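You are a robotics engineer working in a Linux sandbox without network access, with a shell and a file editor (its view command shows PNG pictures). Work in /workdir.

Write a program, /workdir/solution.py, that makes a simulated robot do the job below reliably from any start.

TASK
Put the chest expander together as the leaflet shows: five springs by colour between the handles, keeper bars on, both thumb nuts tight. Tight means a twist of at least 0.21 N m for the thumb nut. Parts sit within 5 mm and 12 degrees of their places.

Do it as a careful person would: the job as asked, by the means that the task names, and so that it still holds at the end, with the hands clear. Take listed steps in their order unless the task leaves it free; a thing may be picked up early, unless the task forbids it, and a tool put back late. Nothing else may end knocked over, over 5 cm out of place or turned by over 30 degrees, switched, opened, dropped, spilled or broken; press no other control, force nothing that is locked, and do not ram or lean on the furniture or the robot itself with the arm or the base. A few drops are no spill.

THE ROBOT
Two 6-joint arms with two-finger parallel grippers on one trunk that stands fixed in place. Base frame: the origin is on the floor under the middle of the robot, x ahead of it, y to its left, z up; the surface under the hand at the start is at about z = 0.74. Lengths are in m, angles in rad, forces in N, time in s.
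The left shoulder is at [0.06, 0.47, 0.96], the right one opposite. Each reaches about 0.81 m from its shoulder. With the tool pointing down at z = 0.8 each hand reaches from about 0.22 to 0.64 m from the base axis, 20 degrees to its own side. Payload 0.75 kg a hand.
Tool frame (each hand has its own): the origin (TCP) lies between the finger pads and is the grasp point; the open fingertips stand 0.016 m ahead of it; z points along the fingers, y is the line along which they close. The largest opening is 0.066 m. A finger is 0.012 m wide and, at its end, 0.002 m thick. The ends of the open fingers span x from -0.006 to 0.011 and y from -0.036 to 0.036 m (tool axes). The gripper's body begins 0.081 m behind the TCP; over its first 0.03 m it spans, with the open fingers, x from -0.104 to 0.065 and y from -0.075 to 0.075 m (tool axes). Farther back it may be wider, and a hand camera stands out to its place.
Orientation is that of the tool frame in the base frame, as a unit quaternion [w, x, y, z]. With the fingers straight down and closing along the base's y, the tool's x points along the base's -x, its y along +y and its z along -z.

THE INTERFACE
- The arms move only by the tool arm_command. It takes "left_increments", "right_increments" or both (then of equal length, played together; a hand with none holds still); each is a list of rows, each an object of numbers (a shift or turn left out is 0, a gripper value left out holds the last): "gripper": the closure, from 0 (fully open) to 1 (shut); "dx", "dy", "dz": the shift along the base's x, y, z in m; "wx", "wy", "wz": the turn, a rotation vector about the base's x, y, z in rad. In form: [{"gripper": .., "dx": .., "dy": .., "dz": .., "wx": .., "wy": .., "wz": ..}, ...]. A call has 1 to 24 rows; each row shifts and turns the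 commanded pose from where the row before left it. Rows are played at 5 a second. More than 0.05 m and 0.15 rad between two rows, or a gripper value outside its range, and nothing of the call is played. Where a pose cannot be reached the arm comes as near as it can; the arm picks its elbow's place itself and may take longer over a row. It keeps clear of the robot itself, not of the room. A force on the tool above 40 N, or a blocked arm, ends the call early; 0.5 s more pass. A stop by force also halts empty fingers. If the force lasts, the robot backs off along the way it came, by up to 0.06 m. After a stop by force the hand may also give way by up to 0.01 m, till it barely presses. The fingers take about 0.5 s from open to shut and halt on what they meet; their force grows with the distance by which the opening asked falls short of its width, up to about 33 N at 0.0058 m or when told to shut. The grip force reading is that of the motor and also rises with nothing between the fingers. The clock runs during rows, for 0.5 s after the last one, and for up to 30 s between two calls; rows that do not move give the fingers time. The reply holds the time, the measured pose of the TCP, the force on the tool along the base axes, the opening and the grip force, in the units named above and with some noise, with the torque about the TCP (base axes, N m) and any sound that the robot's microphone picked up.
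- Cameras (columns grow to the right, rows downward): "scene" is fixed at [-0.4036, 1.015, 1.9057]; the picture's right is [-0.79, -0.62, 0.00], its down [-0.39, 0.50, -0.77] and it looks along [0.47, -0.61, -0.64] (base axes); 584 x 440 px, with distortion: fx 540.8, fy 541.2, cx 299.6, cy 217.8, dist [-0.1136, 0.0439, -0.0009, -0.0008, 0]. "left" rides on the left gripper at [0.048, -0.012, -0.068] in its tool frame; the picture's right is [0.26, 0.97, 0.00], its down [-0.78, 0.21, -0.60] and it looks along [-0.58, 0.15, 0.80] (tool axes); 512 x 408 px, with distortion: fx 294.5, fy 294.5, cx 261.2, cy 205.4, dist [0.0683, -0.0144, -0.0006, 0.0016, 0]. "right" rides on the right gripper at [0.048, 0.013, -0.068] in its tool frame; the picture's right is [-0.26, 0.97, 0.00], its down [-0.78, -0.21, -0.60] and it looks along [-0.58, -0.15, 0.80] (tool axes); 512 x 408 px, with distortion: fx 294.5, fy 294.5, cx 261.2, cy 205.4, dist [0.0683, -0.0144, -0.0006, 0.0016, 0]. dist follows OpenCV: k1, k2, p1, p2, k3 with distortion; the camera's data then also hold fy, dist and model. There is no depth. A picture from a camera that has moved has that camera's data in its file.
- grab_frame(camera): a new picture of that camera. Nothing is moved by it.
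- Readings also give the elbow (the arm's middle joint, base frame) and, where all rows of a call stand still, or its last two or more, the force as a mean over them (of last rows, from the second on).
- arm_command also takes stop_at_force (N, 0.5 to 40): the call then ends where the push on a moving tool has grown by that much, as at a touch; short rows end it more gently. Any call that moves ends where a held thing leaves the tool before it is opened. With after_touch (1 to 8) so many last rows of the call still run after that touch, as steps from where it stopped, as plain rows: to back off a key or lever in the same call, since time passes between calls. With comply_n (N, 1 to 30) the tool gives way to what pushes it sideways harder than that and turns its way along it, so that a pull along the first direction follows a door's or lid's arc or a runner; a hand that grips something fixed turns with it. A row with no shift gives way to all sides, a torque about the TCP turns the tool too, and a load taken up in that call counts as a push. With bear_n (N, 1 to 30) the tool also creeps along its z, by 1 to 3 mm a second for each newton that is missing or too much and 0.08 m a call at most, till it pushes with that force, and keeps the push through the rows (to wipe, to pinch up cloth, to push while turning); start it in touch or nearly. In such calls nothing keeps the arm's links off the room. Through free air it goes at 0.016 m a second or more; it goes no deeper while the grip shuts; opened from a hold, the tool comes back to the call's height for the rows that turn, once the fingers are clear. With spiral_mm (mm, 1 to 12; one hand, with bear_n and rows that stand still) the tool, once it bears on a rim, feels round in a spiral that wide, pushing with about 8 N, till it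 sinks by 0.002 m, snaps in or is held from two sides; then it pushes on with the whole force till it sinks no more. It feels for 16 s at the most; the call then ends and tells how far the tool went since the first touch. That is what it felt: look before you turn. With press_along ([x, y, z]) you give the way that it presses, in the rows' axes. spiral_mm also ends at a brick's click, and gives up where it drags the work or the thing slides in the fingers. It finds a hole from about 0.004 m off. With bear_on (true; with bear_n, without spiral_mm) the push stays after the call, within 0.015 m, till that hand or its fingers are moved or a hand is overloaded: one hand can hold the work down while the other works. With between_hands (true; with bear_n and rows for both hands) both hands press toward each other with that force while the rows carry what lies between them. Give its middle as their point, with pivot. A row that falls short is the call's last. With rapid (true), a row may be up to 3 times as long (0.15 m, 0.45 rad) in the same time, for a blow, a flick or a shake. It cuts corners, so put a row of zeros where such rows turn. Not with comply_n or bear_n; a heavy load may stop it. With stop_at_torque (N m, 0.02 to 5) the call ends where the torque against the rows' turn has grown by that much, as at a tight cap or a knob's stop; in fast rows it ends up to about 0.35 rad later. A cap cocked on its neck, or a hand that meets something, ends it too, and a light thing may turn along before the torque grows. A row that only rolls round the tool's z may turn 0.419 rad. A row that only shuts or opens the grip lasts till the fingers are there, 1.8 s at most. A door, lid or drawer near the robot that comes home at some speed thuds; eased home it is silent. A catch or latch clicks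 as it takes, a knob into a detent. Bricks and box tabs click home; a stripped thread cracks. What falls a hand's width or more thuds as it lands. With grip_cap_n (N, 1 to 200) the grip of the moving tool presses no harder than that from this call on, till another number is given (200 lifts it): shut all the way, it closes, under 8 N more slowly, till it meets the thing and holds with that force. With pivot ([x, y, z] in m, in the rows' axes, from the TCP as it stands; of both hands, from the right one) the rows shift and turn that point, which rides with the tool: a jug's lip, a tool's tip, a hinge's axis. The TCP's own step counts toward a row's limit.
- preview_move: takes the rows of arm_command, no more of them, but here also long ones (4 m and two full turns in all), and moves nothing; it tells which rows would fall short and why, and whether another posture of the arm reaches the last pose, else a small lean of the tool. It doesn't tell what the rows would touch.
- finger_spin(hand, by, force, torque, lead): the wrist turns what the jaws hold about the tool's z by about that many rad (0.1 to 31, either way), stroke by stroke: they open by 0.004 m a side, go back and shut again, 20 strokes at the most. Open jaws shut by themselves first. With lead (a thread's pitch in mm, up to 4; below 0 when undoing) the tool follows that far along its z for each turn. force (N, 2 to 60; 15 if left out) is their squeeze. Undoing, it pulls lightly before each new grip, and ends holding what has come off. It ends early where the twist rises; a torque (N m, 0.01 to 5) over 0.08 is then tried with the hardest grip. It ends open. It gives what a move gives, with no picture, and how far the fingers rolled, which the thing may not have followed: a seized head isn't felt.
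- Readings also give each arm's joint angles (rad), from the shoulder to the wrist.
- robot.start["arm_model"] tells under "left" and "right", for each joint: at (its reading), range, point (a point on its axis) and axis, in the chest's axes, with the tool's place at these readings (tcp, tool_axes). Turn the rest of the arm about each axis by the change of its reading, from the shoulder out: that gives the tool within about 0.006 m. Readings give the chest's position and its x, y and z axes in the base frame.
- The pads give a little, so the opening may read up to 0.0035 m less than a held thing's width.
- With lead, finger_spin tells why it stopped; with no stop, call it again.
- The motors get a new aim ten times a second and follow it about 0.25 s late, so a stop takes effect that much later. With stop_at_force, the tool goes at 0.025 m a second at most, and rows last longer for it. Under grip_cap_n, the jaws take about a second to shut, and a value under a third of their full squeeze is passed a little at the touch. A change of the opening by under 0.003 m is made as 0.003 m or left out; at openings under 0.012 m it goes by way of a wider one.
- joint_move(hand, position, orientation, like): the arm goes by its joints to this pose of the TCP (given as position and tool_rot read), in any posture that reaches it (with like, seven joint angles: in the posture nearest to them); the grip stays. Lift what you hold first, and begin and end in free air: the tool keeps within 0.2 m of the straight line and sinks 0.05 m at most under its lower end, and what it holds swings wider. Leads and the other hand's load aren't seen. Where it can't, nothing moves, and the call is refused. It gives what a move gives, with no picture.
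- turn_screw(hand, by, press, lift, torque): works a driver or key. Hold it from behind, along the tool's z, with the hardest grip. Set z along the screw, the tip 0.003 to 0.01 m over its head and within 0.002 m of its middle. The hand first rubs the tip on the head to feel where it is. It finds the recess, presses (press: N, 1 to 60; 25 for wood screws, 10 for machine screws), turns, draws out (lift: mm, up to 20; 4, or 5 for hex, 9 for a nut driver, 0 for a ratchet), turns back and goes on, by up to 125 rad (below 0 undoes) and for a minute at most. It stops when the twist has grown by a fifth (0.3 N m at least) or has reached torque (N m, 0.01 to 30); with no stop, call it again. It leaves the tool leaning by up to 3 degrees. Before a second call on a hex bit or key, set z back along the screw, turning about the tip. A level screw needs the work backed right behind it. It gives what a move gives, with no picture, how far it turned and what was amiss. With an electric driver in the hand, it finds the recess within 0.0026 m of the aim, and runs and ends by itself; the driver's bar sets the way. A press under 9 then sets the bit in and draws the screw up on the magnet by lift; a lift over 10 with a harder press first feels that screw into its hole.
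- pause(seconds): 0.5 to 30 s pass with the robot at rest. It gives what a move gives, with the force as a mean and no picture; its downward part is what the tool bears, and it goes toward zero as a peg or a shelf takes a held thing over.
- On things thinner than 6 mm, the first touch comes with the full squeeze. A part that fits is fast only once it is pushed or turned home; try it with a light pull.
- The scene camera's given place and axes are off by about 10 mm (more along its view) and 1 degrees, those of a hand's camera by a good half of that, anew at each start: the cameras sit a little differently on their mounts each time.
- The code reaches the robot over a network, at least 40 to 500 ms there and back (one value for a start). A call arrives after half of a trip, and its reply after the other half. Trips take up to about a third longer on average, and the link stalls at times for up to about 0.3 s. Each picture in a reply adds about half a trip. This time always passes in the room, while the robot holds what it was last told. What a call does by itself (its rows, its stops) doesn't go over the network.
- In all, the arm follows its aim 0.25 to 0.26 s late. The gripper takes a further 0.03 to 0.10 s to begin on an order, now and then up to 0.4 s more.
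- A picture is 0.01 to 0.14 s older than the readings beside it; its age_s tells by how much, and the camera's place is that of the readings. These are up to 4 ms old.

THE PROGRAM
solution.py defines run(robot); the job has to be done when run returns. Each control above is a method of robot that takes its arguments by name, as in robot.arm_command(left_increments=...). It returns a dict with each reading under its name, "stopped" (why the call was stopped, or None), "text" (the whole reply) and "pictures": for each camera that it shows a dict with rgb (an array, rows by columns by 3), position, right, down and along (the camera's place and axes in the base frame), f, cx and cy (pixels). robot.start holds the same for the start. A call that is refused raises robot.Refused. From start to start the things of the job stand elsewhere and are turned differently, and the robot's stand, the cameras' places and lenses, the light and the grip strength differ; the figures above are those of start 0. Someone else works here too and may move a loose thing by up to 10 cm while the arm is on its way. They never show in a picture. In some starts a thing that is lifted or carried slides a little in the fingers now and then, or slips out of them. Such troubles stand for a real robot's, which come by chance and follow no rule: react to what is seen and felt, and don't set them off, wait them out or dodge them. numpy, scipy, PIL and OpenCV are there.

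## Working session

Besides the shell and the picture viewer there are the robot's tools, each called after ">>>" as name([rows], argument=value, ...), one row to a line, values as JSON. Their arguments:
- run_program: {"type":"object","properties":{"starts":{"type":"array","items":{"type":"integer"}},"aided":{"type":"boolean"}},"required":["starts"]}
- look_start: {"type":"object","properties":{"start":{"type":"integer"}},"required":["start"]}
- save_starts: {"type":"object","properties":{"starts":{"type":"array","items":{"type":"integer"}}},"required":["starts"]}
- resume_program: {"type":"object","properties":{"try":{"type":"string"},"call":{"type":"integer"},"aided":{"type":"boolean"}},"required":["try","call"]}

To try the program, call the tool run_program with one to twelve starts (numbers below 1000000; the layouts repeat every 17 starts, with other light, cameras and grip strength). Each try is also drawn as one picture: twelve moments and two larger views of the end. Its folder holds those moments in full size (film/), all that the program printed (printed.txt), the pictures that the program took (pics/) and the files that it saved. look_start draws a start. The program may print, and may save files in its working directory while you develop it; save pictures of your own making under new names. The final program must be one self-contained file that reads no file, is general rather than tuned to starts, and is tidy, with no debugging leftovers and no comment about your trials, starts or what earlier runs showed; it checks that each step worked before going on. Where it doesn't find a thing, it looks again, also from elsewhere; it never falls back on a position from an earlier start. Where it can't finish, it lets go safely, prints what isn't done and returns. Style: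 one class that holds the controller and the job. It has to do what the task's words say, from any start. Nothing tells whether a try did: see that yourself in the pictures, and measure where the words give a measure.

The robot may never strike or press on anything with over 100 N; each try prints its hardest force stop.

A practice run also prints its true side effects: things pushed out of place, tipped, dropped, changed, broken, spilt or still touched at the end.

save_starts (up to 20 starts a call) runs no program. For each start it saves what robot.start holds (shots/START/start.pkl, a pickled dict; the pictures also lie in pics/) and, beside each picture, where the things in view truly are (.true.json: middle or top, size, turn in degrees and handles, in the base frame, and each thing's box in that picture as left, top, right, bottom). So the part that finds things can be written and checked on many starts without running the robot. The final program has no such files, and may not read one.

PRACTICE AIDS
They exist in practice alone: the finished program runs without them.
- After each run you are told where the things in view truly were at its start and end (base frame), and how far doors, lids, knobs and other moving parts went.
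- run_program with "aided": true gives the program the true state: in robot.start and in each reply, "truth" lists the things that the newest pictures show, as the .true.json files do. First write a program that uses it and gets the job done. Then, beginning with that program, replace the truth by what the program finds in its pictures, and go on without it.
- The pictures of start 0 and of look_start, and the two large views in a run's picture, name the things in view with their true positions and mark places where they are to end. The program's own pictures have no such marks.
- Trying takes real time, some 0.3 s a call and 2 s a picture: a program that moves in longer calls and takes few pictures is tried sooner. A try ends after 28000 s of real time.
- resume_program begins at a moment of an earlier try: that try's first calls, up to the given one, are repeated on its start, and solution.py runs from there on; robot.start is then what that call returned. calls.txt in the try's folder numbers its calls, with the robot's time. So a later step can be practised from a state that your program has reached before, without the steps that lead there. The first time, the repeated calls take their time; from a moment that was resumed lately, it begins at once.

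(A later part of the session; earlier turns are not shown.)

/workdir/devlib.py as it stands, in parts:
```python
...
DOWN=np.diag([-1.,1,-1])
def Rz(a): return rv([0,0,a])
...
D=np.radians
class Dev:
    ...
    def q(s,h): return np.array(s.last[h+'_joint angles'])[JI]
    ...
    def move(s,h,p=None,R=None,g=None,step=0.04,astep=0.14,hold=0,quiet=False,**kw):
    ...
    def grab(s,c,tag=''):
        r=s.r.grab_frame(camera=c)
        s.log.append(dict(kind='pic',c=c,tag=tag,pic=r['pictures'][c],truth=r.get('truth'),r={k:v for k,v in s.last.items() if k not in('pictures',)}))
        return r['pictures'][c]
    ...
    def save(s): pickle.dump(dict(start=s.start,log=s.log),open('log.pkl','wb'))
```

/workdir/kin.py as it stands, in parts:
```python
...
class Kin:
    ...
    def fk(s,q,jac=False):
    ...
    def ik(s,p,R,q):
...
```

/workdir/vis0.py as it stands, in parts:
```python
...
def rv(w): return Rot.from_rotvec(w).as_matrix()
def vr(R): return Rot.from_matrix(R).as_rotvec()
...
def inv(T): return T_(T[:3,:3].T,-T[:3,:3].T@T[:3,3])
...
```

View /workdir/tmp/a.png

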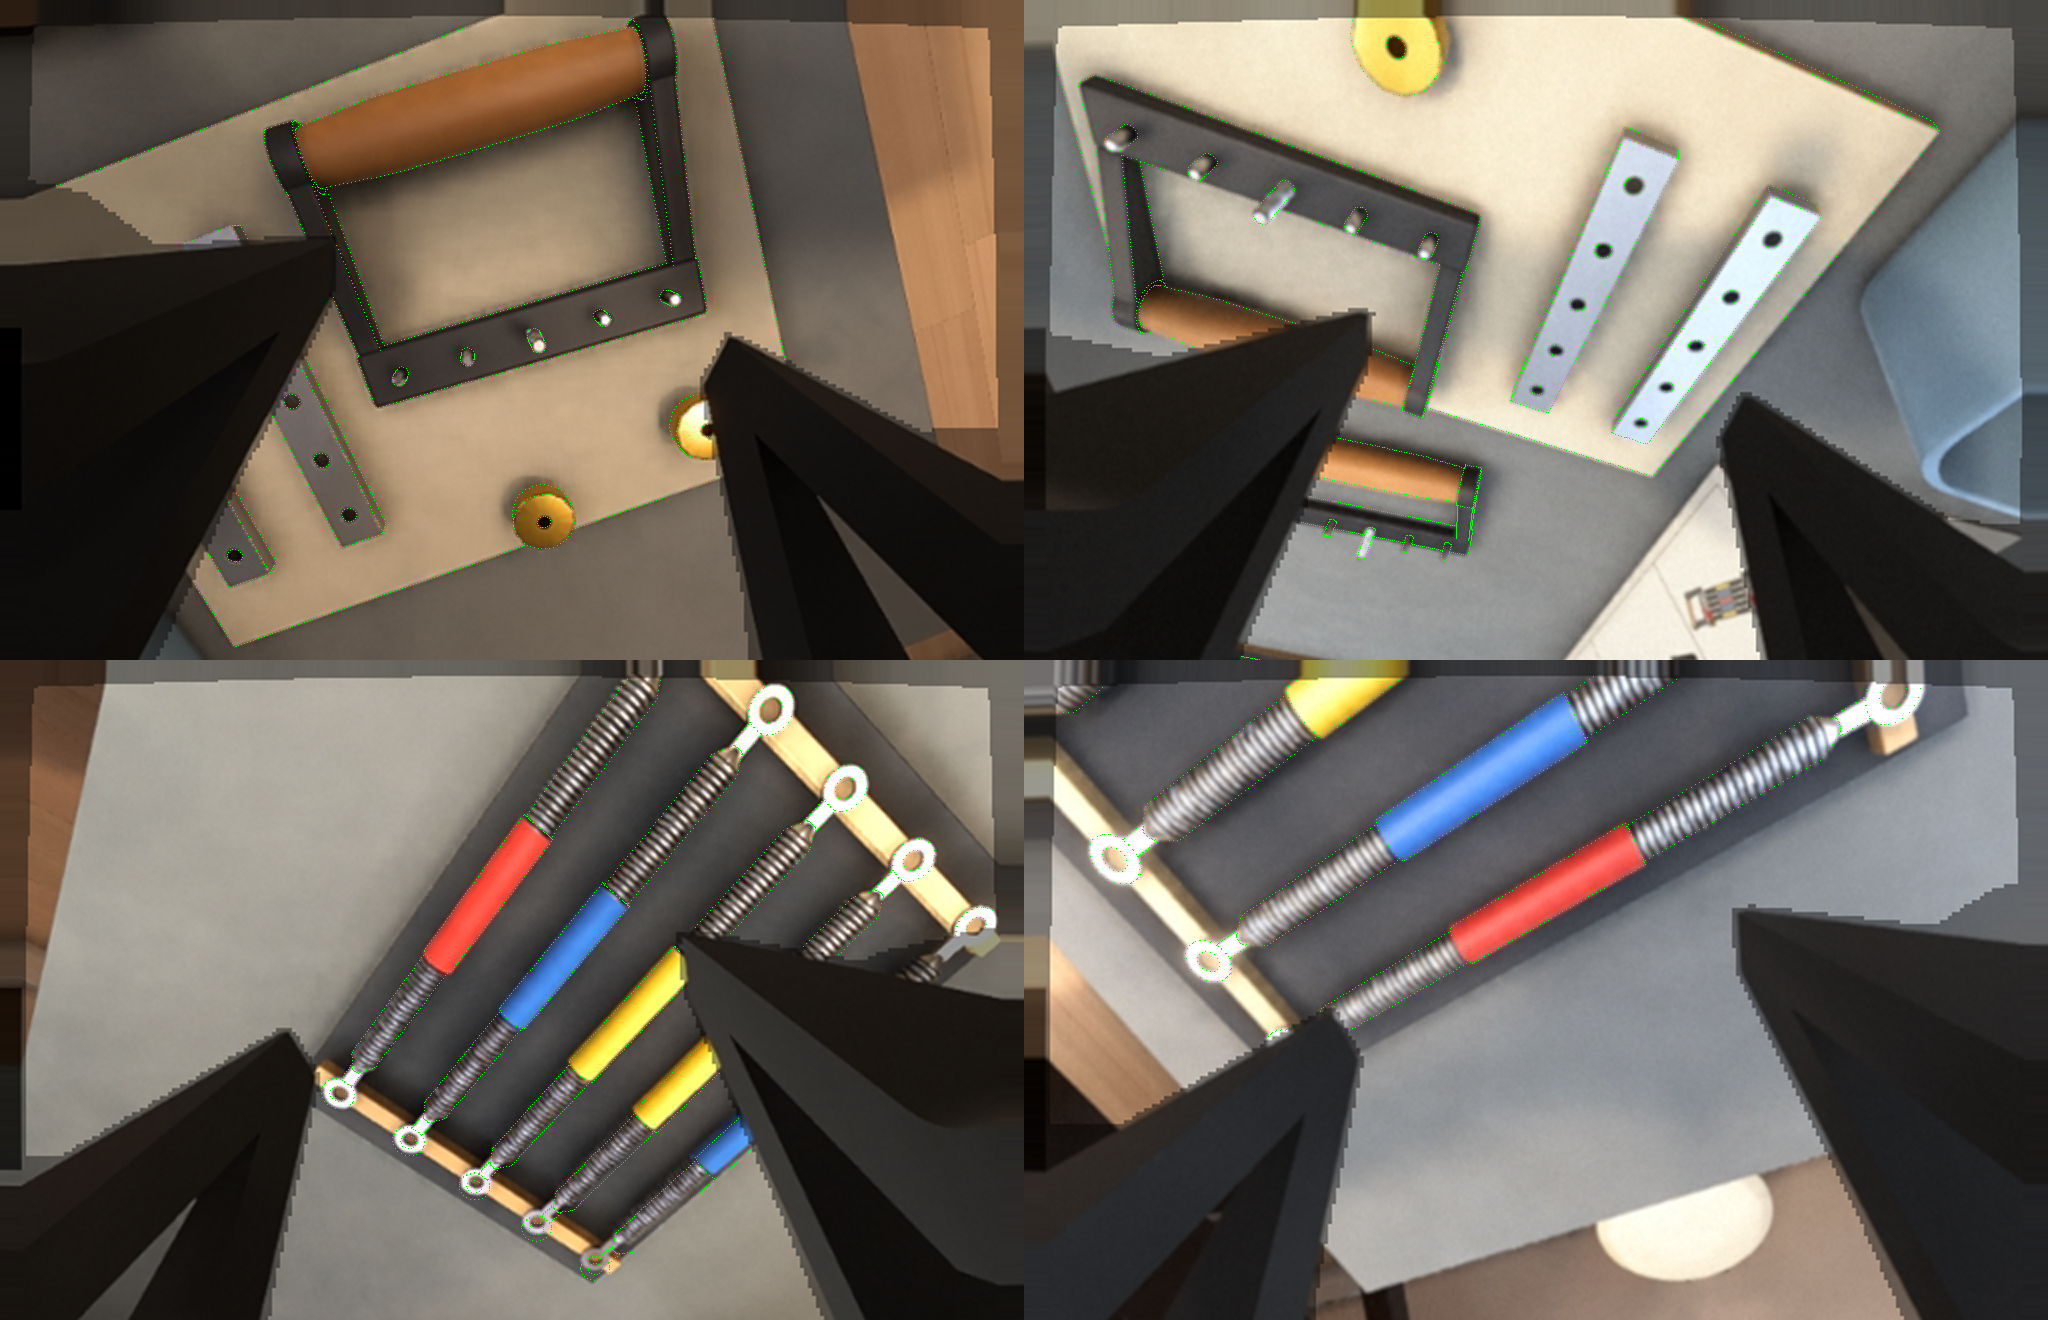

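```bash
cd /workdir; cat > kerr.py <<'E'
import pickle,sys
from vis0 import *
from kin import Kin
np.set_printoptions(suppress=True,linewidth=200,precision=1)
B=pickle.load(open('tmp/ba1.pkl','rb'))
for S in B[:int(sys.argv[1])]:
  for h in('left','right'):
    k=Kin(S['start'],h); print(h)
    for e in [e for e in S['V'] if e['h']==h][:int(sys.argv[2])]:
        Tt=e['T']@inv(e['M']); Tr=e['T0']@inv(e['M']); qt,ok=k.ik(Tt[:3,3],Tt[:3,:3],e['q'])
        sd=np.sqrt(np.diag(np.linalg.inv(e['H']+1e-3*np.eye(6))))
        print(e['tag'][0],np.degrees(e['q']).round(0),'dp',(Tt[:3,3]-Tr[:3,3])*1e3,'dR',np.degrees(vr(Tt[:3,:3]@Tr[:3,:3].T)),'dq',((qt-e['q'])*1e3).round(0),'lag',((e['qc']-e['q'])*1e3).round(0),'%.1f %.2f'%(sd[:3].max()*1e3,e['res']))
E
python3 kerr.py 1 27
```

```text
left
v [ 56.   4. 110. -21.  64.  63.] dp [6.5 1.8 1.1] dR [ 2.6 -1.6 -1.7] dq [  7.  16. -13. -50.  18.  -8.] lag [ -3.  19.  -9. -15.  -7.  14.] 0.3 0.12
v [ 37.   8. 101.  -0.  66.  53.] dp [ 1.8  1.7 -1. ] dR [ 2.3 -0.4 -1.7] dq [ 11.  14. -16. -37.  21.  -7.] lag [ -3.  19. -19.   4.   7.   2.] 0.2 0.11
v [ 57.  16. 101. -27.  66. 102.] dp [6.1 1.5 2.6] dR [ 2.5 -1.6 -1.5] dq [  6.  14. -15. -47.  23.  -8.] lag [ -5.  17. -23.   3.   2.   4.] 0.2 0.14
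v [ 45.  20.  86. -11.  75.  98.] dp [3.2 1.1 0. ] dR [ 2.6 -0.7 -1.4] dq [ 11.  18. -22. -41.  26.  -8.] lag [-13.  15. -23.  25.   3. -15.] 0.3 0.11
v [ 42.  22.  84.  -8.  75. 110.] dp [2.9 2.4 0.2] dR [ 2.7 -0.9 -1.4] dq [ 11.  14. -18. -46.  25.  -5.] lag [-15.   7. -13.  22.  -7.  -2.] 0.3 0.13
v [ 32.  42.  46.  20.  82. 114.] dp [ 1.2 -0.3 -4.8] dR [ 2.6 -0.6 -1.1] dq [ 13.  31. -52. -44.  37.   4.] lag [-12.   4.  -7.  36. -10. -18.] 0.3 0.19
v [ 34.  28.  85.  -3.  70. 136.] dp [2.2 3.9 0.5] dR [ 2.8 -0.4 -1.9] dq [ 10.  12. -19. -47.  29.  -7.] lag [-10. -20.   9.  19. -16. -18.] 0.2 0.15
r [ 34.  28.  85.  -4.  70. 136.] dp [2.5 2.6 0.3] dR [ 2.6 -0.2 -1.9] dq [ 10.  16. -25. -42.  32.  -9.] lag [-10. -16.   4.  23. -18. -28.] 0.2 0.15
r [ 34.  28.  85.  -4.  70. 135.] dp [ 1.1  3.2 -0.1] dR [ 2.9  0.1 -1.7] dq [ 11.  16. -23. -42.  37.  -5.] lag [-10. -14.   4.  26. -16. -14.] 0.2 0.14
r [ 35.  28.  84.  -4.  70. 136.] dp [ 2.1  1.9 -0.3] dR [ 2.4 -0.1 -1.7] dq [ 10.  16. -24. -38.  30.  -8.] lag [-15. -21.  14.  30. -25. -23.] 0.2 0.15
r [ 34.  27.  85.  -4.  70. 136.] dp [2.5 2.2 0.7] dR [ 2.7 -0.4 -1.9] dq [ 12.  15. -24. -46.  31.  -7.] lag [ -8.   3.  -5.  23. -18. -16.] 0.2 0.16
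r [ 34.  29.  84.  -3.  70. 135.] dp [2.4 2.4 0.7] dR [ 2.6 -0.6 -2. ] dq [ 12.  12. -19. -46.  24.  -7.] lag [ -3. -25.  18.  16. -30.  -7.] 0.2 0.16
r [ 35.  27.  85.  -4.  70. 136.] dp [2.4 1.9 0.2] dR [ 2.4 -0.1 -1.7] dq [  9.  16. -25. -36.  31.  -9.] lag [-18.   5.  -7.  30. -18. -25.] 0.2 0.14
v [ 32.  39.  71.  -9.  76. 134.] dp [3.1 1.5 1.3] dR [ 2.8 -0.4 -1.7] dq [ 12.  18. -31. -46.  32.  -8.] lag [-11.   3. -11.  21. -14. -12.] 0.2 0.19
v [ 23.  28.  81.   9.  68. 104.] dp [-0.3  0.7 -1.5] dR [ 2.3  0.1 -1.9] dq [ 13.  13. -20. -39.  25.  -4.] lag [-12. -12.   1.  33.  -4. -23.] 0.2 0.23
v [16. 34. 61. 15. 83. 84.] dp [ 0.8  0.4 -2.1] dR [ 2.6  0.2 -1.6] dq [ 15.  23. -40. -44.  35.  -1.] lag [ -6.  11. -20.  15.   7. -16.] 0.4 0.16
v [19. 23. 88. 21. 74. 66.] dp [-2.7  1.3 -2.8] dR [ 2.2  0.1 -2.1] dq [ 16.   7. -10. -41.  18.  -1.] lag [ -1.  -3.  -3.  10.   4. -22.] 0.3 0.15
v [25. 27. 89. 12. 70. 60.] dp [ 1.2  3.  -1.6] dR [ 2.5 -0.3 -2.3] dq [ 13.  13. -20. -49.  23.  -3.] lag [  3.  22. -29.   0.  11. -11.] 0.2 0.12
v [27. 31. 81.  8. 79. 49.] dp [ 1.5  2.9 -1. ] dR [ 2.4 -0.  -2.1] dq [ 11.  16. -25. -43.  29.  -7.] lag [  5.  23. -32.  -4.  17.  -8.] 0.2 0.11
v [ 31.  31.  91. -18.  51.  48.] dp [3.1 1.2 0.4] dR [ 2.6 -0.5 -2. ] dq [ 10.  12. -16. -45.  20.  -8.] lag [  9.  -5. -17. -14.  11.  17.] 0.2 0.13
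r [ 32.  31.  90. -19.  52.  49.] dp [ 2.   0.6 -0.4] dR [ 2.4 -0.3 -2.2] dq [ 10.  11. -13. -40.  17. -12.] lag [  2.  -5. -10.  -7.   4.   7.] 0.2 0.12
r [ 31.  31.  91. -18.  51.  48.] dp [2.6 0.9 1.1] dR [ 2.6 -0.3 -1.9] dq [ 10.  11. -18. -41.  25.  -8.] lag [  9.   7. -24. -11.   9.  19.] 0.2 0.12
r [ 32.  32.  90. -19.  52.  49.] dp [2.7 0.8 0.6] dR [ 2.4 -0.3 -1.9] dq [  9.  11. -17. -38.  21. -11.] lag [-3. -9. -8. -0.  4.  8.] 0.2 0.13
r [ 31.  30.  91. -18.  51.  49.] dp [3.1 1.  2.3] dR [ 2.7 -0.4 -1.9] dq [ 11.  11. -22. -43.  30.  -8.] lag [  7.  14. -29. -11.  15.  12.] 0.2 0.12
r [ 31.  32.  90. -18.  52.  48.] dp [2.3 0.6 0.9] dR [ 2.4 -0.4 -2.1] dq [ 10.   9. -13. -41.  18. -10.] lag [  9. -11.  -8. -14.   2.  22.] 0.2 0.11
r [ 32.  30.  92. -19.  50.  49.] dp [2.3 1.1 0.4] dR [ 2.6 -0.1 -1.9] dq [ 10.  13. -19. -39.  27. -12.] lag [ -5.  23. -36.  -4.  22.   3.] 0.2 0.12
v [ 32.  41.  59.   2. 101.  25.] dp [1.8 1.4 1. ] dR [ 2.4 -0.  -1.4] dq [ 11.  22. -39. -38.  39.  -7.] lag [  7.  15. -32.  -7.  21.   2.] 0.2 0.13
right
v [ 24.  15. 113. -13.  44.  32.] dp [ 1.8  3.7 -0.1] dR [ 3.7 -1.8 -4.7] dq [-10. -12.  22.  38. -58.  60.] lag [ 12.  25. -26. -22.   0.  28.] 0.3 0.27
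v [  4.  24.  95.   4.  71. -14.] dp [ 2.9  1.8 -1. ] dR [ 1.8 -2.5 -5.1] dq [-16. -21.  36.  45. -65.  47.] lag [  6.  15. -21. -17.  -2.   3.] 0.3 0.16
v [ 17.   9. 105.   0.  64. -16.] dp [1.  1.7 0.2] dR [ 3.  -2.4 -4.9] dq [-13. -29.  42.  38. -70.  55.] lag [ 14. -12.   6. -33. -17.  22.] 0.4 0.21
v [  1.  17.  91.  -9.  84. -47.] dp [ 7.7  6.2 -4.5] dR [ 0.5 -1.6 -3.7] dq [  4.  17. -15.  22. -20.  67.] lag [  8.   7.  -9. -29. -17.   4.] 0.7 0.53
v [ -9.  13. 107.   1.  62. -76.] dp [ 1.9 -0.2 -1.1] dR [ 1.9 -3.7 -5. ] dq [-23. -27.  45.  52. -78.  35.] lag [  6. -23.  22. -14. -44.   7.] 0.3 0.34
v [  5.  17. 102.   6.  62. -81.] dp [4.5 0.1 0.1] dR [ 2.3 -1.  -5.5] dq [-19.  -4.   9.  47. -32.  51.] lag [  9. -14.  27. -13. -51.   5.] 0.3 0.62
v [ 11.  15.  90.  -6.  80. -87.] dp [-0.7  2.5 -1.8] dR [ 3.  -3.1 -4.2] dq [-15. -36.  53.  43. -75.  55.] lag [ 12. -40.  25. -22. -46.   4.] 0.4 0.19
r [ 11.  14.  89.  -7.  80. -88.] dp [-0.8  2.3 -3. ] dR [ 3.1 -3.1 -4.3] dq [-16. -35.  56.  45. -79.  55.] lag [  8. -31.  29. -16. -48.  20.] 0.4 0.19
r [ 11.  14.  89.  -7.  81. -87.] dp [-0.8  2.4 -2.8] dR [ 3.1 -3.1 -4.2] dq [-16. -36.  57.  45. -79.  53.] lag [  8. -31.  32. -20. -53.   3.] 0.4 0.19
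r [ 11.  14.  89.  -6.  80. -88.] dp [-0.6  2.5 -2.9] dR [ 3.  -3.  -4.3] dq [-15. -33.  54.  44. -76.  56.] lag [ 12. -24.  27. -23. -44.  18.] 0.4 0.19
r [ 12.  14.  89.  -7.  81. -87.] dp [ 0.3 -7.8 -4.4] dR [-5.  -1.4 -4.1] dq [ 22.   6.  17. -86.  -9. 117.] lag [ -2. -26.  32.  -8. -53.   1.] 1.0 0.54
r [ 11.  14.  89.  -7.  81. -88.] dp [-0.6  2.5 -3.2] dR [ 3.1 -3.1 -4.3] dq [-16. -35.  57.  45. -81.  55.] lag [  5. -36.  39. -18. -55.  15.] 0.4 0.20
r [ 12.  13.  90.  -7.  80. -87.] dp [-0.6  2.7 -2.5] dR [ 3.3 -3.  -4.2] dq [-16. -34.  53.  47. -76.  54.] lag [  1. -12.  16.  -9. -41.   4.] 0.4 0.18
v [  7.  13.  99.  -7.  69. -90.] dp [-0.1  2.7 -3.1] dR [ 3.  -3.2 -4.4] dq [-16. -29.  51.  46. -79.  51.] lag [  3. -21.  39. -17. -60.   4.] 0.3 0.20
v [ -3.  13. 101.  -1.  68. -89.] dp [ 1.   0.7 -2.4] dR [ 2.3 -3.3 -5. ] dq [-21. -27.  47.  49. -76.  45.] lag [  5.  -4.  24. -11. -43.  20.] 0.2 0.23
v [-19.  16. 110.  17.  56. -98.] dp [ 5.7 -1.6  0. ] dR [-0.8 -1.3 -5.5] dq [  4. -11.  16.   3. -55.  88.] lag [  1.  -1.  23.   9. -47. -11.] 0.4 0.68
v [ 16.  26.  87.  -7.  79. -36.] dp [ 0.6  3.7 -3.2] dR [ 2.6 -2.4 -4.7] dq [-13. -21.  37.  44. -64.  58.] lag [ 12.   9. -10. -24. -13.  25.] 0.3 0.24
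v [-12. -10. 127.  18.  55. -60.] dp [ 2.  -3.3  1.8] dR [ 2.1 -2.6 -5.7] dq [-28. -28.  36.  54. -56.  32.] lag [  5. -11.  19. -10. -39.   5.] 0.5 0.33
v [ -4.  -8. 123.   5.  57. -30.] dp [ 2.8 -1.8  1.1] dR [ 2.4 -3.1 -5.1] dq [-26. -25.  31.  46. -60.  39.] lag [ 17.  11.  -2. -32. -24.  35.] 0.6 0.25
v [  1.  -2. 129.  12.  38. -15.] dp [ 3.3 -3.3  3.3] dR [ 2.7 -2.7 -5.9] dq [-22. -24.  32.  56. -63.  38.] lag [ 17.  19.   0. -31. -28.  48.] 0.3 0.22
r [  2.  -1. 129.  12.  37. -14.] dp [ 2.5 -3.7  3.5] dR [ 2.5 -2.5 -6. ] dq [-20. -25.  32.  47. -59.  48.] lag [ 13.  12.  -2. -36. -16.  39.] 0.3 0.20
r [  2.  -1. 130.  12.  37. -14.] dp [ 2.8 -3.7  3.7] dR [ 2.7 -2.5 -5.9] dq [-24. -25.  31.  58. -57.  33.] lag [  6.  12.  -9. -34. -18.  30.] 0.3 0.22
r [  1.  -1. 130.  12.  37. -14.] dp [ 3.1 -3.9  3.6] dR [ 2.4 -2.7 -5.8] dq [-21. -25.  32.  50. -62.  40.] lag [ 17.  11.  -9. -41. -18.  41.] 0.3 0.22
r [  2.  -1. 130.  11.  37. -13.] dp [ 2.6 -2.9  3.3] dR [ 2.8 -2.6 -5.8] dq [-21. -24.  32.  57. -60.  36.] lag [  5.  12.  -7. -19. -18.  21.] 0.3 0.23
r [  2.  -1. 129.  12.  37. -13.] dp [ 2.1 -3.3  3. ] dR [ 2.6 -2.6 -5.6] dq [-21. -26.  34.  54. -61.  34.] lag [ 10.   0.   5. -26. -24.  20.] 0.3 0.22
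r [  2.  -2. 130.  12.  37. -14.] dp [ 3.  -3.3  3.7] dR [ 2.6 -2.5 -5.8] dq [-21. -24.  29.  53. -56.  39.] lag [ 10.  18. -14. -27. -16.  30.] 0.3 0.24
v [13. 32. 76.  1. 89. 21.] dp [ 1.4  3.1 -3.7] dR [ 1.9 -2.7 -4.8] dq [-12. -29.  53.  40. -80.  58.] lag [  7.  21. -34.  -6.  14.   6.] 0.3 0.19
```

```bash
cd /workdir; cat > kerr2.py <<'E'
import pickle,sys
from vis0 import *
from kin import Kin
np.set_printoptions(suppress=True,linewidth=200,precision=1)
B=pickle.load(open('tmp/ba1.pkl','rb'))
def feats(k,e):
    p,R,J,P=k.fk(e['q'],True); I=np.eye(6); Z=np.zeros((3,3))
    pts=[(P[1]+P[2])/2,(P[2]+P[4])/2,(P[4]+p)/2]; m=[0.8,0.8,0.7]
    tq=np.array([sum(np.cross(pts[j]-P[i],[0,0,-9.8*m[j]])@J[3:,i] for j in range(3) if i<=[1,3,5][j]) for i in range(6)])
    R1=rv(J[3:,0]*e['q'][0])
    return dict(joint=J,baseR=I[:,3:],baseT=I[:,:3],tool=np.block([[R,Z],[Z,R]]),toolT=np.vstack([R,Z]),grav=(J*tq)[:,1:5],lash=J*np.tanh((e['qc']-e['q'])/0.008),
      spin=np.vstack([np.zeros((3,6)),J[3:]]),l1R=np.vstack([Z,R1]),l1T=np.vstack([R1,Z]),lag=J*(e['qc']-e['q']),gain=J*(e['q']-k.at))
for names in (['baseR','baseT'],['l1R','baseT'],['joint'],['joint','baseR','baseT'],['joint','baseR','baseT','grav'],['joint','baseR','baseT','grav','lash'],['joint','baseR','baseT','grav','lash','tool'],['joint','spin','baseT','grav','lash','tool'],['joint','l1R','l1T','grav','lash','tool'],['joint','baseR','baseT','grav','lash','tool','gain']):
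  print(names)
  for S in B:
    for h in('left','right'):
      k=Kin(S['start'],h); A=[];y=[]
      for e in S['V']:
        if e['h']!=h or e['res']>0.28: continue
        Tt=e['T']@inv(e['M']); Tr=e['T0']@inv(e['M']); f=feats(k,e)
        A.append(np.hstack([f[n] for n in names])); y.append(np.r_[Tt[:3,3]-Tr[:3,3],vr(Tt[:3,:3]@Tr[:3,:3].T)])
      W=np.array([1,1,1,.2,.2,.2]); A=np.array(A); y=np.array(y); Aw=(A*W[:,None]).reshape(-1,A.shape[2])
      x=np.linalg.solve(Aw.T@Aw+1e-4*np.eye(A.shape[2]),Aw.T@(y*W).ravel()); r=y-A@x
      print('  ',h,len(y),'mm',r[:,:3].std(0)*1e3,'mrad',r[:,3:].std(0)*1e3, (x*1e3) if len(names)==6 and 'baseR' in names else '')
E
python3 kerr2.py
```

```text
['baseR', 'baseT']
   left 50 mm [1.8 1.2 1.5] mrad [4.5 9.  5.7] 
   right 35 mm [1.9 2.7 2.4] mrad [12.3  7.8 10. ] 
   left 50 mm [0.5 1.1 0.8] mrad [8.8 6.6 3.8] 
   right 27 mm [1.3 1.  1. ] mrad [6.6 5.4 2.6] 
['l1R', 'baseT']
   left 50 mm [1.8 1.2 1.5] mrad [4.7 3.6 5.7] 
   right 35 mm [1.9 2.7 2.4] mrad [ 7.5  7.8 10. ] 
   left 50 mm [0.5 1.1 0.8] mrad [6.6 6.5 3.8] 
   right 27 mm [1.3 1.  1. ] mrad [5.  6.2 2.6] 
['joint']
   left 50 mm [0.8 1.2 1.1] mrad [3.2 3.1 3. ] 
   right 35 mm [2.1 1.5 1.5] mrad [5.6 4.4 3.1] 
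   left 50 mm [0.7 1.  0.9] mrad [3.3 2.1 2.2] 
   right 27 mm [1.2 0.9 0.5] mrad [4.8 5.7 2.1] 
['joint', 'baseR', 'baseT']
   left 50 mm [0.6 0.6 0.7] mrad [2.9 3.1 2.4] 
   right 35 mm [1.7 0.8 0.8] mrad [5.3 4.4 2.3] 
   left 50 mm [0.4 0.5 0.4] mrad [2.9 2.2 1.7] 
   right 27 mm [1.2 0.8 0.5] mrad [4.5 5.5 2.1] 
['joint', 'baseR', 'baseT', 'grav']
   left 50 mm [0.6 0.7 0.6] mrad [2.8 2.8 2.2] 
   right 35 mm [1.5 0.8 0.8] mrad [5.2 5.1 2.4] 
   left 50 mm [0.4 0.5 0.4] mrad [2.9 2.  1.7] 
   right 27 mm [1.1 0.8 0.5] mrad [4.4 5.6 1.9] 
['joint', 'baseR', 'baseT', 'grav', 'lash']
   left 50 mm [0.6 0.6 0.6] mrad [2.6 2.7 2.3] 
   right 35 mm [1.4 0.8 0.7] mrad [3.6 5.7 2.6] 
   left 50 mm [0.4 0.5 0.4] mrad [2.6 1.9 1.8] 
   right 27 mm [1.1 0.7 0.5] mrad [4.4 5.  1.8] 
['joint', 'baseR', 'baseT', 'grav', 'lash', 'tool']
   left 50 mm [0.6 0.6 0.7] mrad [2.3 2.2 2. ] [ 10.4   3.9   1.8 -34.9  15.8  -3.5   3.4  -5.3  -1.4   5.2  -2.3   1.5  -0.4   1.8  -4.6  -9.7   0.1   0.    0.3   2.4   1.9   1.2  -0.5  -0.3  -0.8   2.7  -4.    3.5]
   right 35 mm [1.1 0.8 0.7] mrad [4.2 4.9 2.9] [-11.7 -11.7  -8.9  34.9 -49.6  25.1   5.4  -1.6 -11.5  -8.7  -1.5  -2.9   1.3   3.6 -16.2   6.8  -3.8   0.9   1.4  -5.1   0.7  -5.8  -1.   -0.6  -0.8  -0.6   1.7  25.1]
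   left 50 mm [0.4 0.4 0.4] mrad [2.1 1.6 1.5] [ -2.1   5.4  -0.6   8.7  18.4 -15.9   0.4  -3.   -0.5   4.9   0.6   2.   -0.5   1.4  -1.9  -4.2   0.1  -0.2   0.5   1.6   1.2   0.9  -0.4  -0.2  -0.7   1.7  -3.7  15.9]
   right 27 mm [0.7 0.9 0.5] mrad [5.  3.6 1.8] [  5.1 -45.8   6.3 -22.  -21.9  -1.6  -5.1  16.6  12.5  -0.1   2.3  -8.8   2.2   5.   -6.6   2.9  -0.3   0.6  -0.    0.5   2.8   1.4  -1.2  -0.3   1.3  -4.5  -0.5  -1.6]
['joint', 'spin', 'baseT', 'grav', 'lash', 'tool']
   left 50 mm [0.6 0.6 0.7] mrad [2.5 2.2 2.1] 
   right 35 mm [1.1 0.8 0.7] mrad [4.2 4.8 3. ] 
   left 50 mm [0.4 0.4 0.4] mrad [2.2 1.6 1.5] 
   right 27 mm [0.8 0.9 0.4] mrad [4.9 3.8 1.9] 
['joint', 'l1R', 'l1T', 'grav', 'lash', 'tool']
   left 50 mm [0.6 0.6 0.7] mrad [2.7 2.3 2. ] 
   right 35 mm [1.2 1.2 0.6] mrad [4.3 4.9 2.8] 
   left 50 mm [0.4 0.6 0.4] mrad [2.3 1.8 1.6] 
   right 27 mm [0.8 0.9 0.5] mrad [4.9 3.6 1.8] 
['joint', 'baseR', 'baseT', 'grav', 'lash', 'tool', 'gain']
   left 50 mm [0.6 0.6 0.6] mrad [2.3 2.1 2. ] 
   right 35 mm [1.1 0.8 0.7] mrad [3.8 4.8 2.6] 
   left 50 mm [0.4 0.4 0.4] mrad [2.1 1.6 1.5] 
   right 27 mm [0.7 0.9 0.5] mrad [4.9 3.4 1.8] 
```

```bash
cd /workdir; cat devlib.py > solution.py; cat >> solution.py <<'E'
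def run(robot):
    d=Dev(robot); out=[]
    def jstep(dq,hold=0):
        kw={}
        for h in('left','right'):
            p0,R0=d.cmd[h]; d.qc[h]=d.qc[h]+dq; p,R=d.k[h].fk(d.qc[h]); d.cmd[h]=(p,R)
            kw[h+'_increments']=[dict(zip(('dx','dy','dz','wx','wy','wz'),map(float,np.r_[p-p0,vr(R@R0.T)])))]+[{'dx':0.0}]*hold
        d.last=robot.arm_command(**kw)
        out.append([d.last['clock'],*d.qc['left'],*d.q('left'),*d.qc['right'],*d.q('right')])
    for pl,pr in (([0.42,0.25,0.86],[0.35,-0.4,0.86]),([0.45,0.06,0.86],[0.45,-0.12,0.86])):
        d.move('left',pl,DOWN); d.move('right',pr,DOWN)
        sg=np.array([1,1,-1,1,1,1.])
        for n,s in((20,1),(40,-1),(30,1)):
            for i in range(n): jstep(sg*s*0.003)
        for i in range(10): jstep(sg*0)
        for i in range(20): jstep(sg*0.0007)
        for a in (-0.05,0.05,-0.05,0.05,-0.08,0.08,0.02,0.02):
            jstep(sg*a); jstep(sg*0); jstep(sg*0)
    np.save('fr.npy',np.array(out))
E
```

```text
(no output)
```

>>> run_program(starts=[2])

```text
start 2: the program crashed; ended at 269 s after 281 calls; force stops 0; side effects: none; picture: runs/005_start2/film.png
truly, at the start (base frame, m): expander handle middle [0.535, 0.179, 0.756], turned -81.0 degrees; expander handle middle [0.485, 0.354, 0.764], turned 91.0 degrees; yellow expander spring middle [0.513, -0.278, 0.759], turned 7.0 degrees; blue expander spring middle [0.509, -0.236, 0.759], turned 7.0 degrees; red expander spring middle [0.528, -0.403, 0.759], turned 7.0 degrees; blue expander spring middle [0.523, -0.362, 0.759], turned 7.0 degrees; yellow expander spring middle [0.518, -0.32, 0.759], turned 7.0 degrees; keeper bar middle [0.605, 0.39, 0.752], turned 1.0 degrees; keeper bar middle [0.66, 0.391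, 0.752], turned 1.0 degrees; thumb nut middle [0.444, 0.461, 0.755], turned -89.0 degrees; thumb nut middle [0.519, 0.461, 0.755], turned -89.0 degrees; expander spring board middle [0.518, -0.32, 0.749], turned -83.0 degrees; expander parts board middle [0.545, 0.39, 0.744], turned -89.0 degrees
truly, at the end (base frame, m): expander handle middle [0.535, 0.179, 0.756], turned -81.0 degrees; expander handle middle [0.485, 0.354, 0.764], turned 91.0 degrees; yellow expander spring middle [0.513, -0.278, 0.759], turned 7.0 degrees; blue expander spring middle [0.509, -0.236, 0.759], turned 7.0 degrees; red expander spring middle [0.528, -0.403, 0.759], turned 7.0 degrees; blue expander spring middle [0.523, -0.362, 0.759], turned 7.0 degrees; yellow expander spring middle [0.518, -0.32, 0.759], turned 7.0 degrees; keeper bar middle [0.605, 0.39, 0.752], turned 1.0 degrees; keeper bar middle [0.66, 0.391, 0.752], turned 1.0 degrees; thumb nut middle [0.444, 0.461, 0.755], turned -89.0 degrees; thumb nut middle [0.519, 0.461, 0.755], turned -89.0 degrees; expander spring board middle [0.518, -0.32, 0.749], turned -83.0 degrees; expander parts board middle [0.545, 0.39, 0.744], turned -89.0 degrees; expander leaflet middle [0.836, 0.112, 0.873], turned -84.0 degrees
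left cmd [0.42 0.25 0.86] err mm [-2.6  0.9  4.7] dq mrad [  2. -19.  16.   3.  -3.   1.] F [1.3, -1.3, 3.5] w 0.0659 0.0 t 1.6
right cmd [ 0.35 -0.4   0.86] err mm [0.4 1.7 9.3] dq mrad [ -3. -24.  -7.  14.  24.  -9.] F [1.7, 2.1, 3.2] w 0.0659 0.2 t 3.9
left cmd [0.45 0.06 0.86] err mm [-2.8  1.1 -2.9] dq mrad [ 3. -5. 19.  1. -8. -3.] F [-10.8, 12.7, 0.1] w 0.0659 0.0 t 141.7
right cmd [ 0.45 -0.12  0.86] err mm [-2.6 -5.2 -1.6] dq mrad [ -7. -19.  40.   8. -22. -11.] F [-10.7, -9.4, 0.6] w 0.0659 0.0 t 143.8
Traceback (most recent call last):
  File "solution.py", line 92, in run
    jstep(sg*a); jstep(sg*0); jstep(sg*0)
    ~~~~~^^^^^^
  File "solution.py", line 82, in jstep
    d.last=robot.arm_command(**kw)
           ~~~~~~~~~~~~~~~~~^^^^^^
Refused: row 1 steps farther than a row can; nothing moved
```

```bash
cd /workdir; sed -i 's/(-0.05,0.05,-0.05,0.05,-0.08,0.08,0.02,0.02)/(-0.05,0.05,-0.05,0.05,-0.05,-0.03,0.05,0.02,0.02)/' solution.py
```

```text
(no output)
```

>>> run_program(starts=[2], aided=true)

```text
start 2: the program ran to its end; ended at 286 s after 298 calls; force stops 0; side effects: none; picture: runs/006_start2/film.png
truly, at the start (base frame, m): expander handle middle [0.535, 0.179, 0.756], turned -81.0 degrees; expander handle middle [0.485, 0.354, 0.764], turned 91.0 degrees; yellow expander spring middle [0.513, -0.278, 0.759], turned 7.0 degrees; blue expander spring middle [0.509, -0.236, 0.759], turned 7.0 degrees; red expander spring middle [0.528, -0.403, 0.759], turned 7.0 degrees; blue expander spring middle [0.523, -0.362, 0.759], turned 7.0 degrees; yellow expander spring middle [0.518, -0.32, 0.759], turned 7.0 degrees; keeper bar middle [0.605, 0.39, 0.752], turned 1.0 degrees; keeper bar middle [0.66, 0.391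, 0.752], turned 1.0 degrees; thumb nut middle [0.444, 0.461, 0.755], turned -89.0 degrees; thumb nut middle [0.519, 0.461, 0.755], turned -89.0 degrees; expander spring board middle [0.518, -0.32, 0.749], turned -83.0 degrees; expander parts board middle [0.545, 0.39, 0.744], turned -89.0 degrees
truly, at the end (base frame, m): expander handle middle [0.535, 0.179, 0.756], turned -81.0 degrees; expander handle middle [0.485, 0.354, 0.764], turned 91.0 degrees; yellow expander spring middle [0.513, -0.278, 0.759], turned 7.0 degrees; blue expander spring middle [0.509, -0.236, 0.759], turned 7.0 degrees; red expander spring middle [0.528, -0.403, 0.759], turned 7.0 degrees; blue expander spring middle [0.523, -0.362, 0.759], turned 7.0 degrees; yellow expander spring middle [0.518, -0.32, 0.759], turned 7.0 degrees; keeper bar middle [0.605, 0.39, 0.752], turned 1.0 degrees; keeper bar middle [0.66, 0.391, 0.752], turned 1.0 degrees; thumb nut middle [0.444, 0.461, 0.755], turned -89.0 degrees; thumb nut middle [0.519, 0.461, 0.755], turned -89.0 degrees; expander spring board middle [0.518, -0.32, 0.749], turned -83.0 degrees; expander parts board middle [0.545, 0.39, 0.744], turned -89.0 degrees; expander leaflet middle [0.836, 0.112, 0.873], turned -84.0 degrees
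left cmd [0.42 0.25 0.86] err mm [-2.6  0.9  4.7] dq mrad [  2. -19.  16.   3.  -3.   1.] F [1.3, -1.3, 3.5] w 0.0659 0.0 t 1.6
right cmd [ 0.35 -0.4   0.86] err mm [0.4 1.7 9.3] dq mrad [ -3. -24.  -7.  14.  24.  -9.] F [1.7, 2.1, 3.2] w 0.0659 0.2 t 3.9
left cmd [0.45 0.06 0.86] err mm [-3.   4.1 -4.6] dq mrad [ -0. -17.  47.  -1. -25.  -3.] F [-10.9, 12.2, -0.2] w 0.0659 0.0 t 144.4
right cmd [ 0.45 -0.12  0.86] err mm [-3.1 -4.  -1.1] dq mrad [ -5. -16.  35.   9. -17.  -6.] F [-9.7, -9.8, 0.8] w 0.0659 0.1 t 146.6
```

```bash
cd /workdir; python3 -c "import matplotlib; print(matplotlib.__version__)"; cat > plot.py <<'E'
import numpy as np,cv2
def plot(series,w=640,h=300,title='',grid=10):
    im=np.full((h,w,3),255,np.uint8); lo=min(np.min(s) for s in series)-1; hi=max(np.max(s) for s in series)+1
    Y=lambda v:int(h-5-(v-lo)/(hi-lo)*(h-10))
    for g in np.arange(np.ceil(lo/grid)*grid,hi,grid):
        cv2.line(im,(0,Y(g)),(w,Y(g)),(215,215,215) if g else (120,120,120)); cv2.putText(im,'%g'%g,(0,Y(g)),0,.35,(0,0,0))
    for s,c in zip(series,[(200,0,0),(0,0,220),(0,150,0),(0,150,200)]):
        P=np.array([[25+i*(w-30)/len(s),Y(v)] for i,v in enumerate(s)],np.int32); cv2.polylines(im,[P],False,c,1,cv2.LINE_AA)
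    cv2.putText(im,title,(w//2,14),0,.5,(0,0,0)); return im
E
python3 - <<'E'
import numpy as np,cv2,glob
from plot import plot
a=np.load(sorted(glob.glob('/workdir/runs/*/fr.npy'))[-1]); n=len(a)//2
ims=[plot([(a[:n,1+j]-a[:n,7+j])*1e3,(a[n:,1+j]-a[n:,7+j])*1e3,(a[:n,13+j]-a[:n,19+j])*1e3,(a[n:,13+j]-a[n:,19+j])*1e3],900,380,f'lag j{j}') for j in range(6)]
cv2.imwrite('/workdir/tmp/a.png',np.vstack([np.hstack(ims[i:i+2]) for i in(0,2,4)]))
E
```

```text
Traceback (most recent call last):
  File "<string>", line 1, in <module>
    import matplotlib; print(matplotlib.__version__)
    ^^^^^^^^^^^^^^^^^
ModuleNotFoundError: No module named 'matplotlib'
```

View /workdir/tmp/a.png

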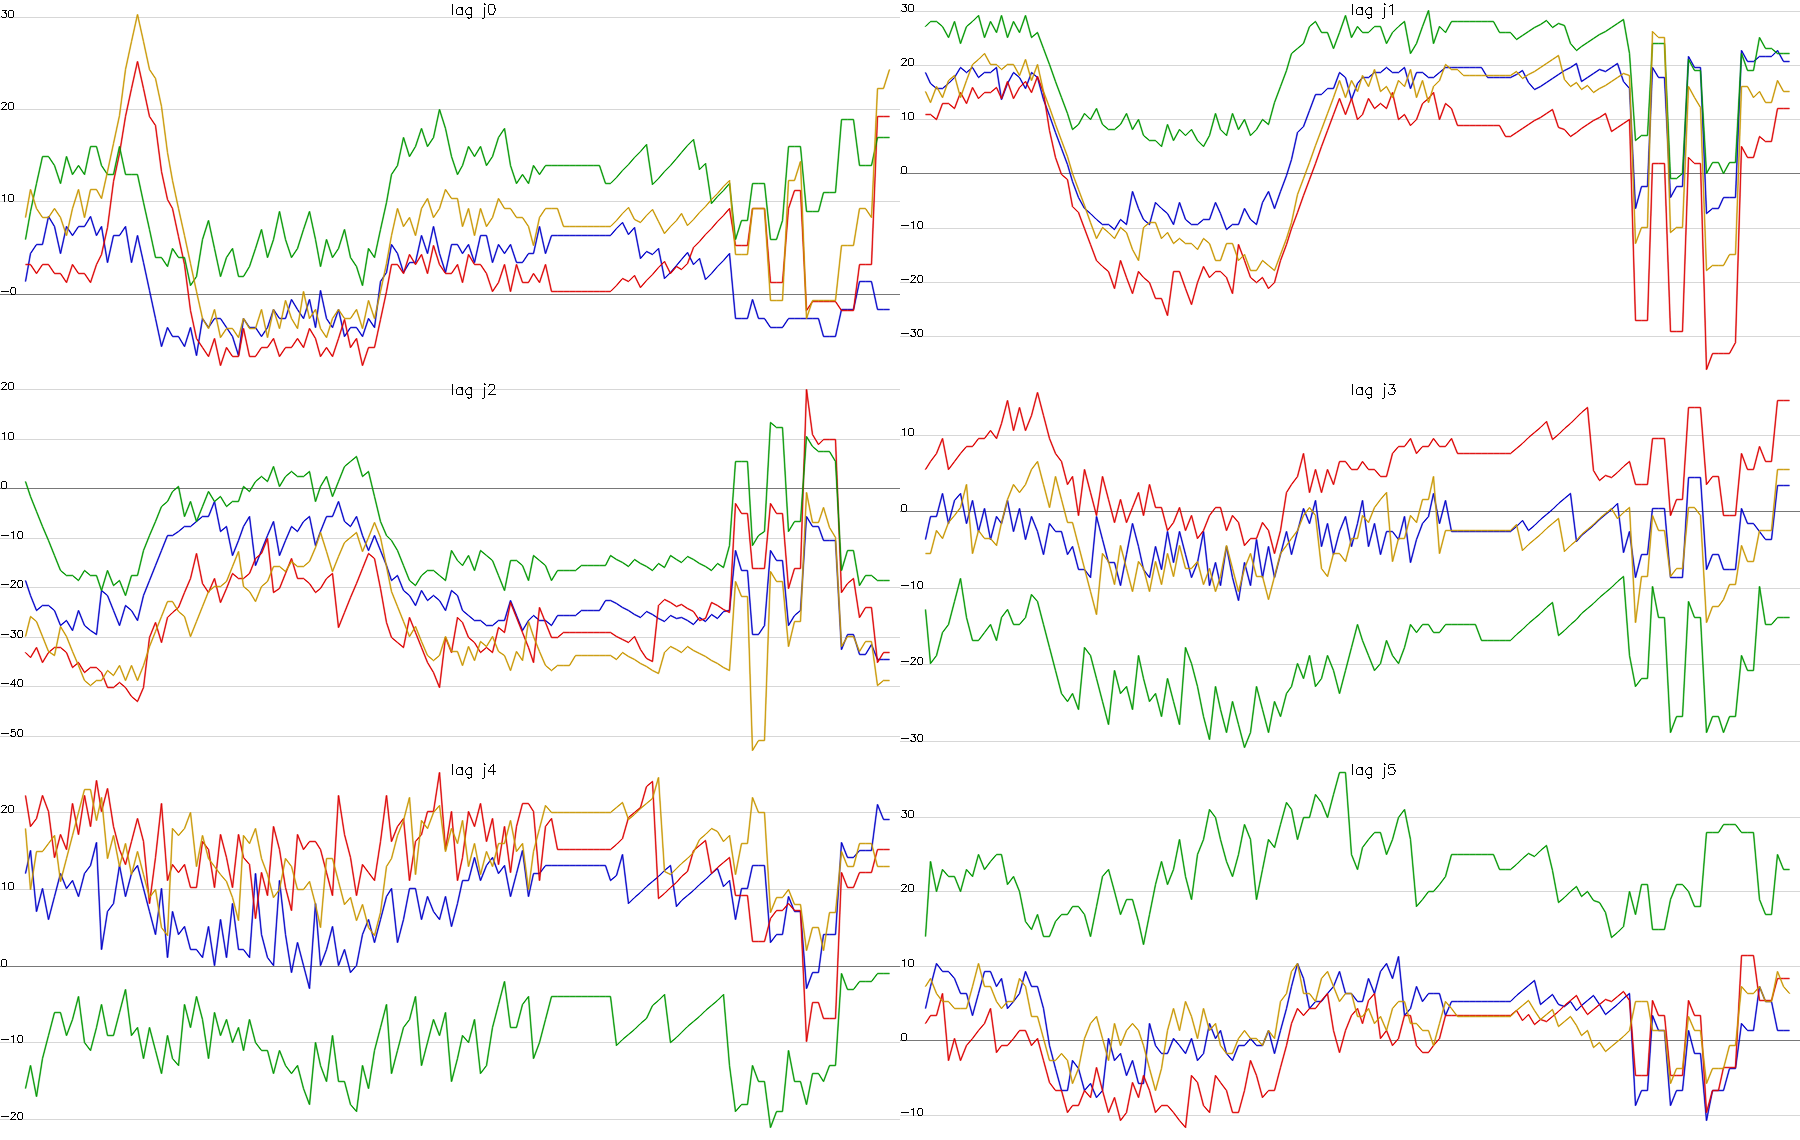

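```bash
cd /workdir; cat devlib.py > solution.py; cat >> solution.py <<'E'
def run(robot):
    d=Dev(robot)
    for h,s in(('left',1),('right',-1)):
        d.move(h,[0.27,0.45*s,1.08],DOWN,quiet=True)
    for h,s in(('left',1),('right',-1)):
        for p,yaw in(([0.33,0.45,1.1],0),([0.24,0.28,1.1],0),([0.4,0.28,1.1],0),([0.24,0.08,1.1],0)):
            if d.move(h,np.array(p)*[1,s,1],Rz(D(yaw*s))@DOWN,quiet=True) is not None: d.grab(h,'survey')
        d.move(h,[0.27,0.45*s,1.08],DOWN,quiet=True)
    def jstep(h,dq):
        p0,R0=d.cmd[h]; d.qc[h]=d.qc[h]+dq; p,R=d.k[h].fk(d.qc[h]); d.cmd[h]=(p,R); q0=d.q(h)
        d.last=robot.arm_command(**{h+'_increments':[dict(zip(('dx','dy','dz','wx','wy','wz'),map(float,np.r_[p-p0,vr(R@R0.T)])))]})
        return ((d.q(h)-q0)*1e3).round().astype(int)
    d.move('left',[0.45,0.15,0.86],DOWN,quiet=True)
    out=[]
    for j,s in((1,1),(0,1),(2,-1)):
        for i in range(8): out.append(jstep('left',np.eye(6)[j]*s*0.004))
    d.log.append(dict(kind='j',out=out))
    d.save()
E
```

```text
(no output)
```

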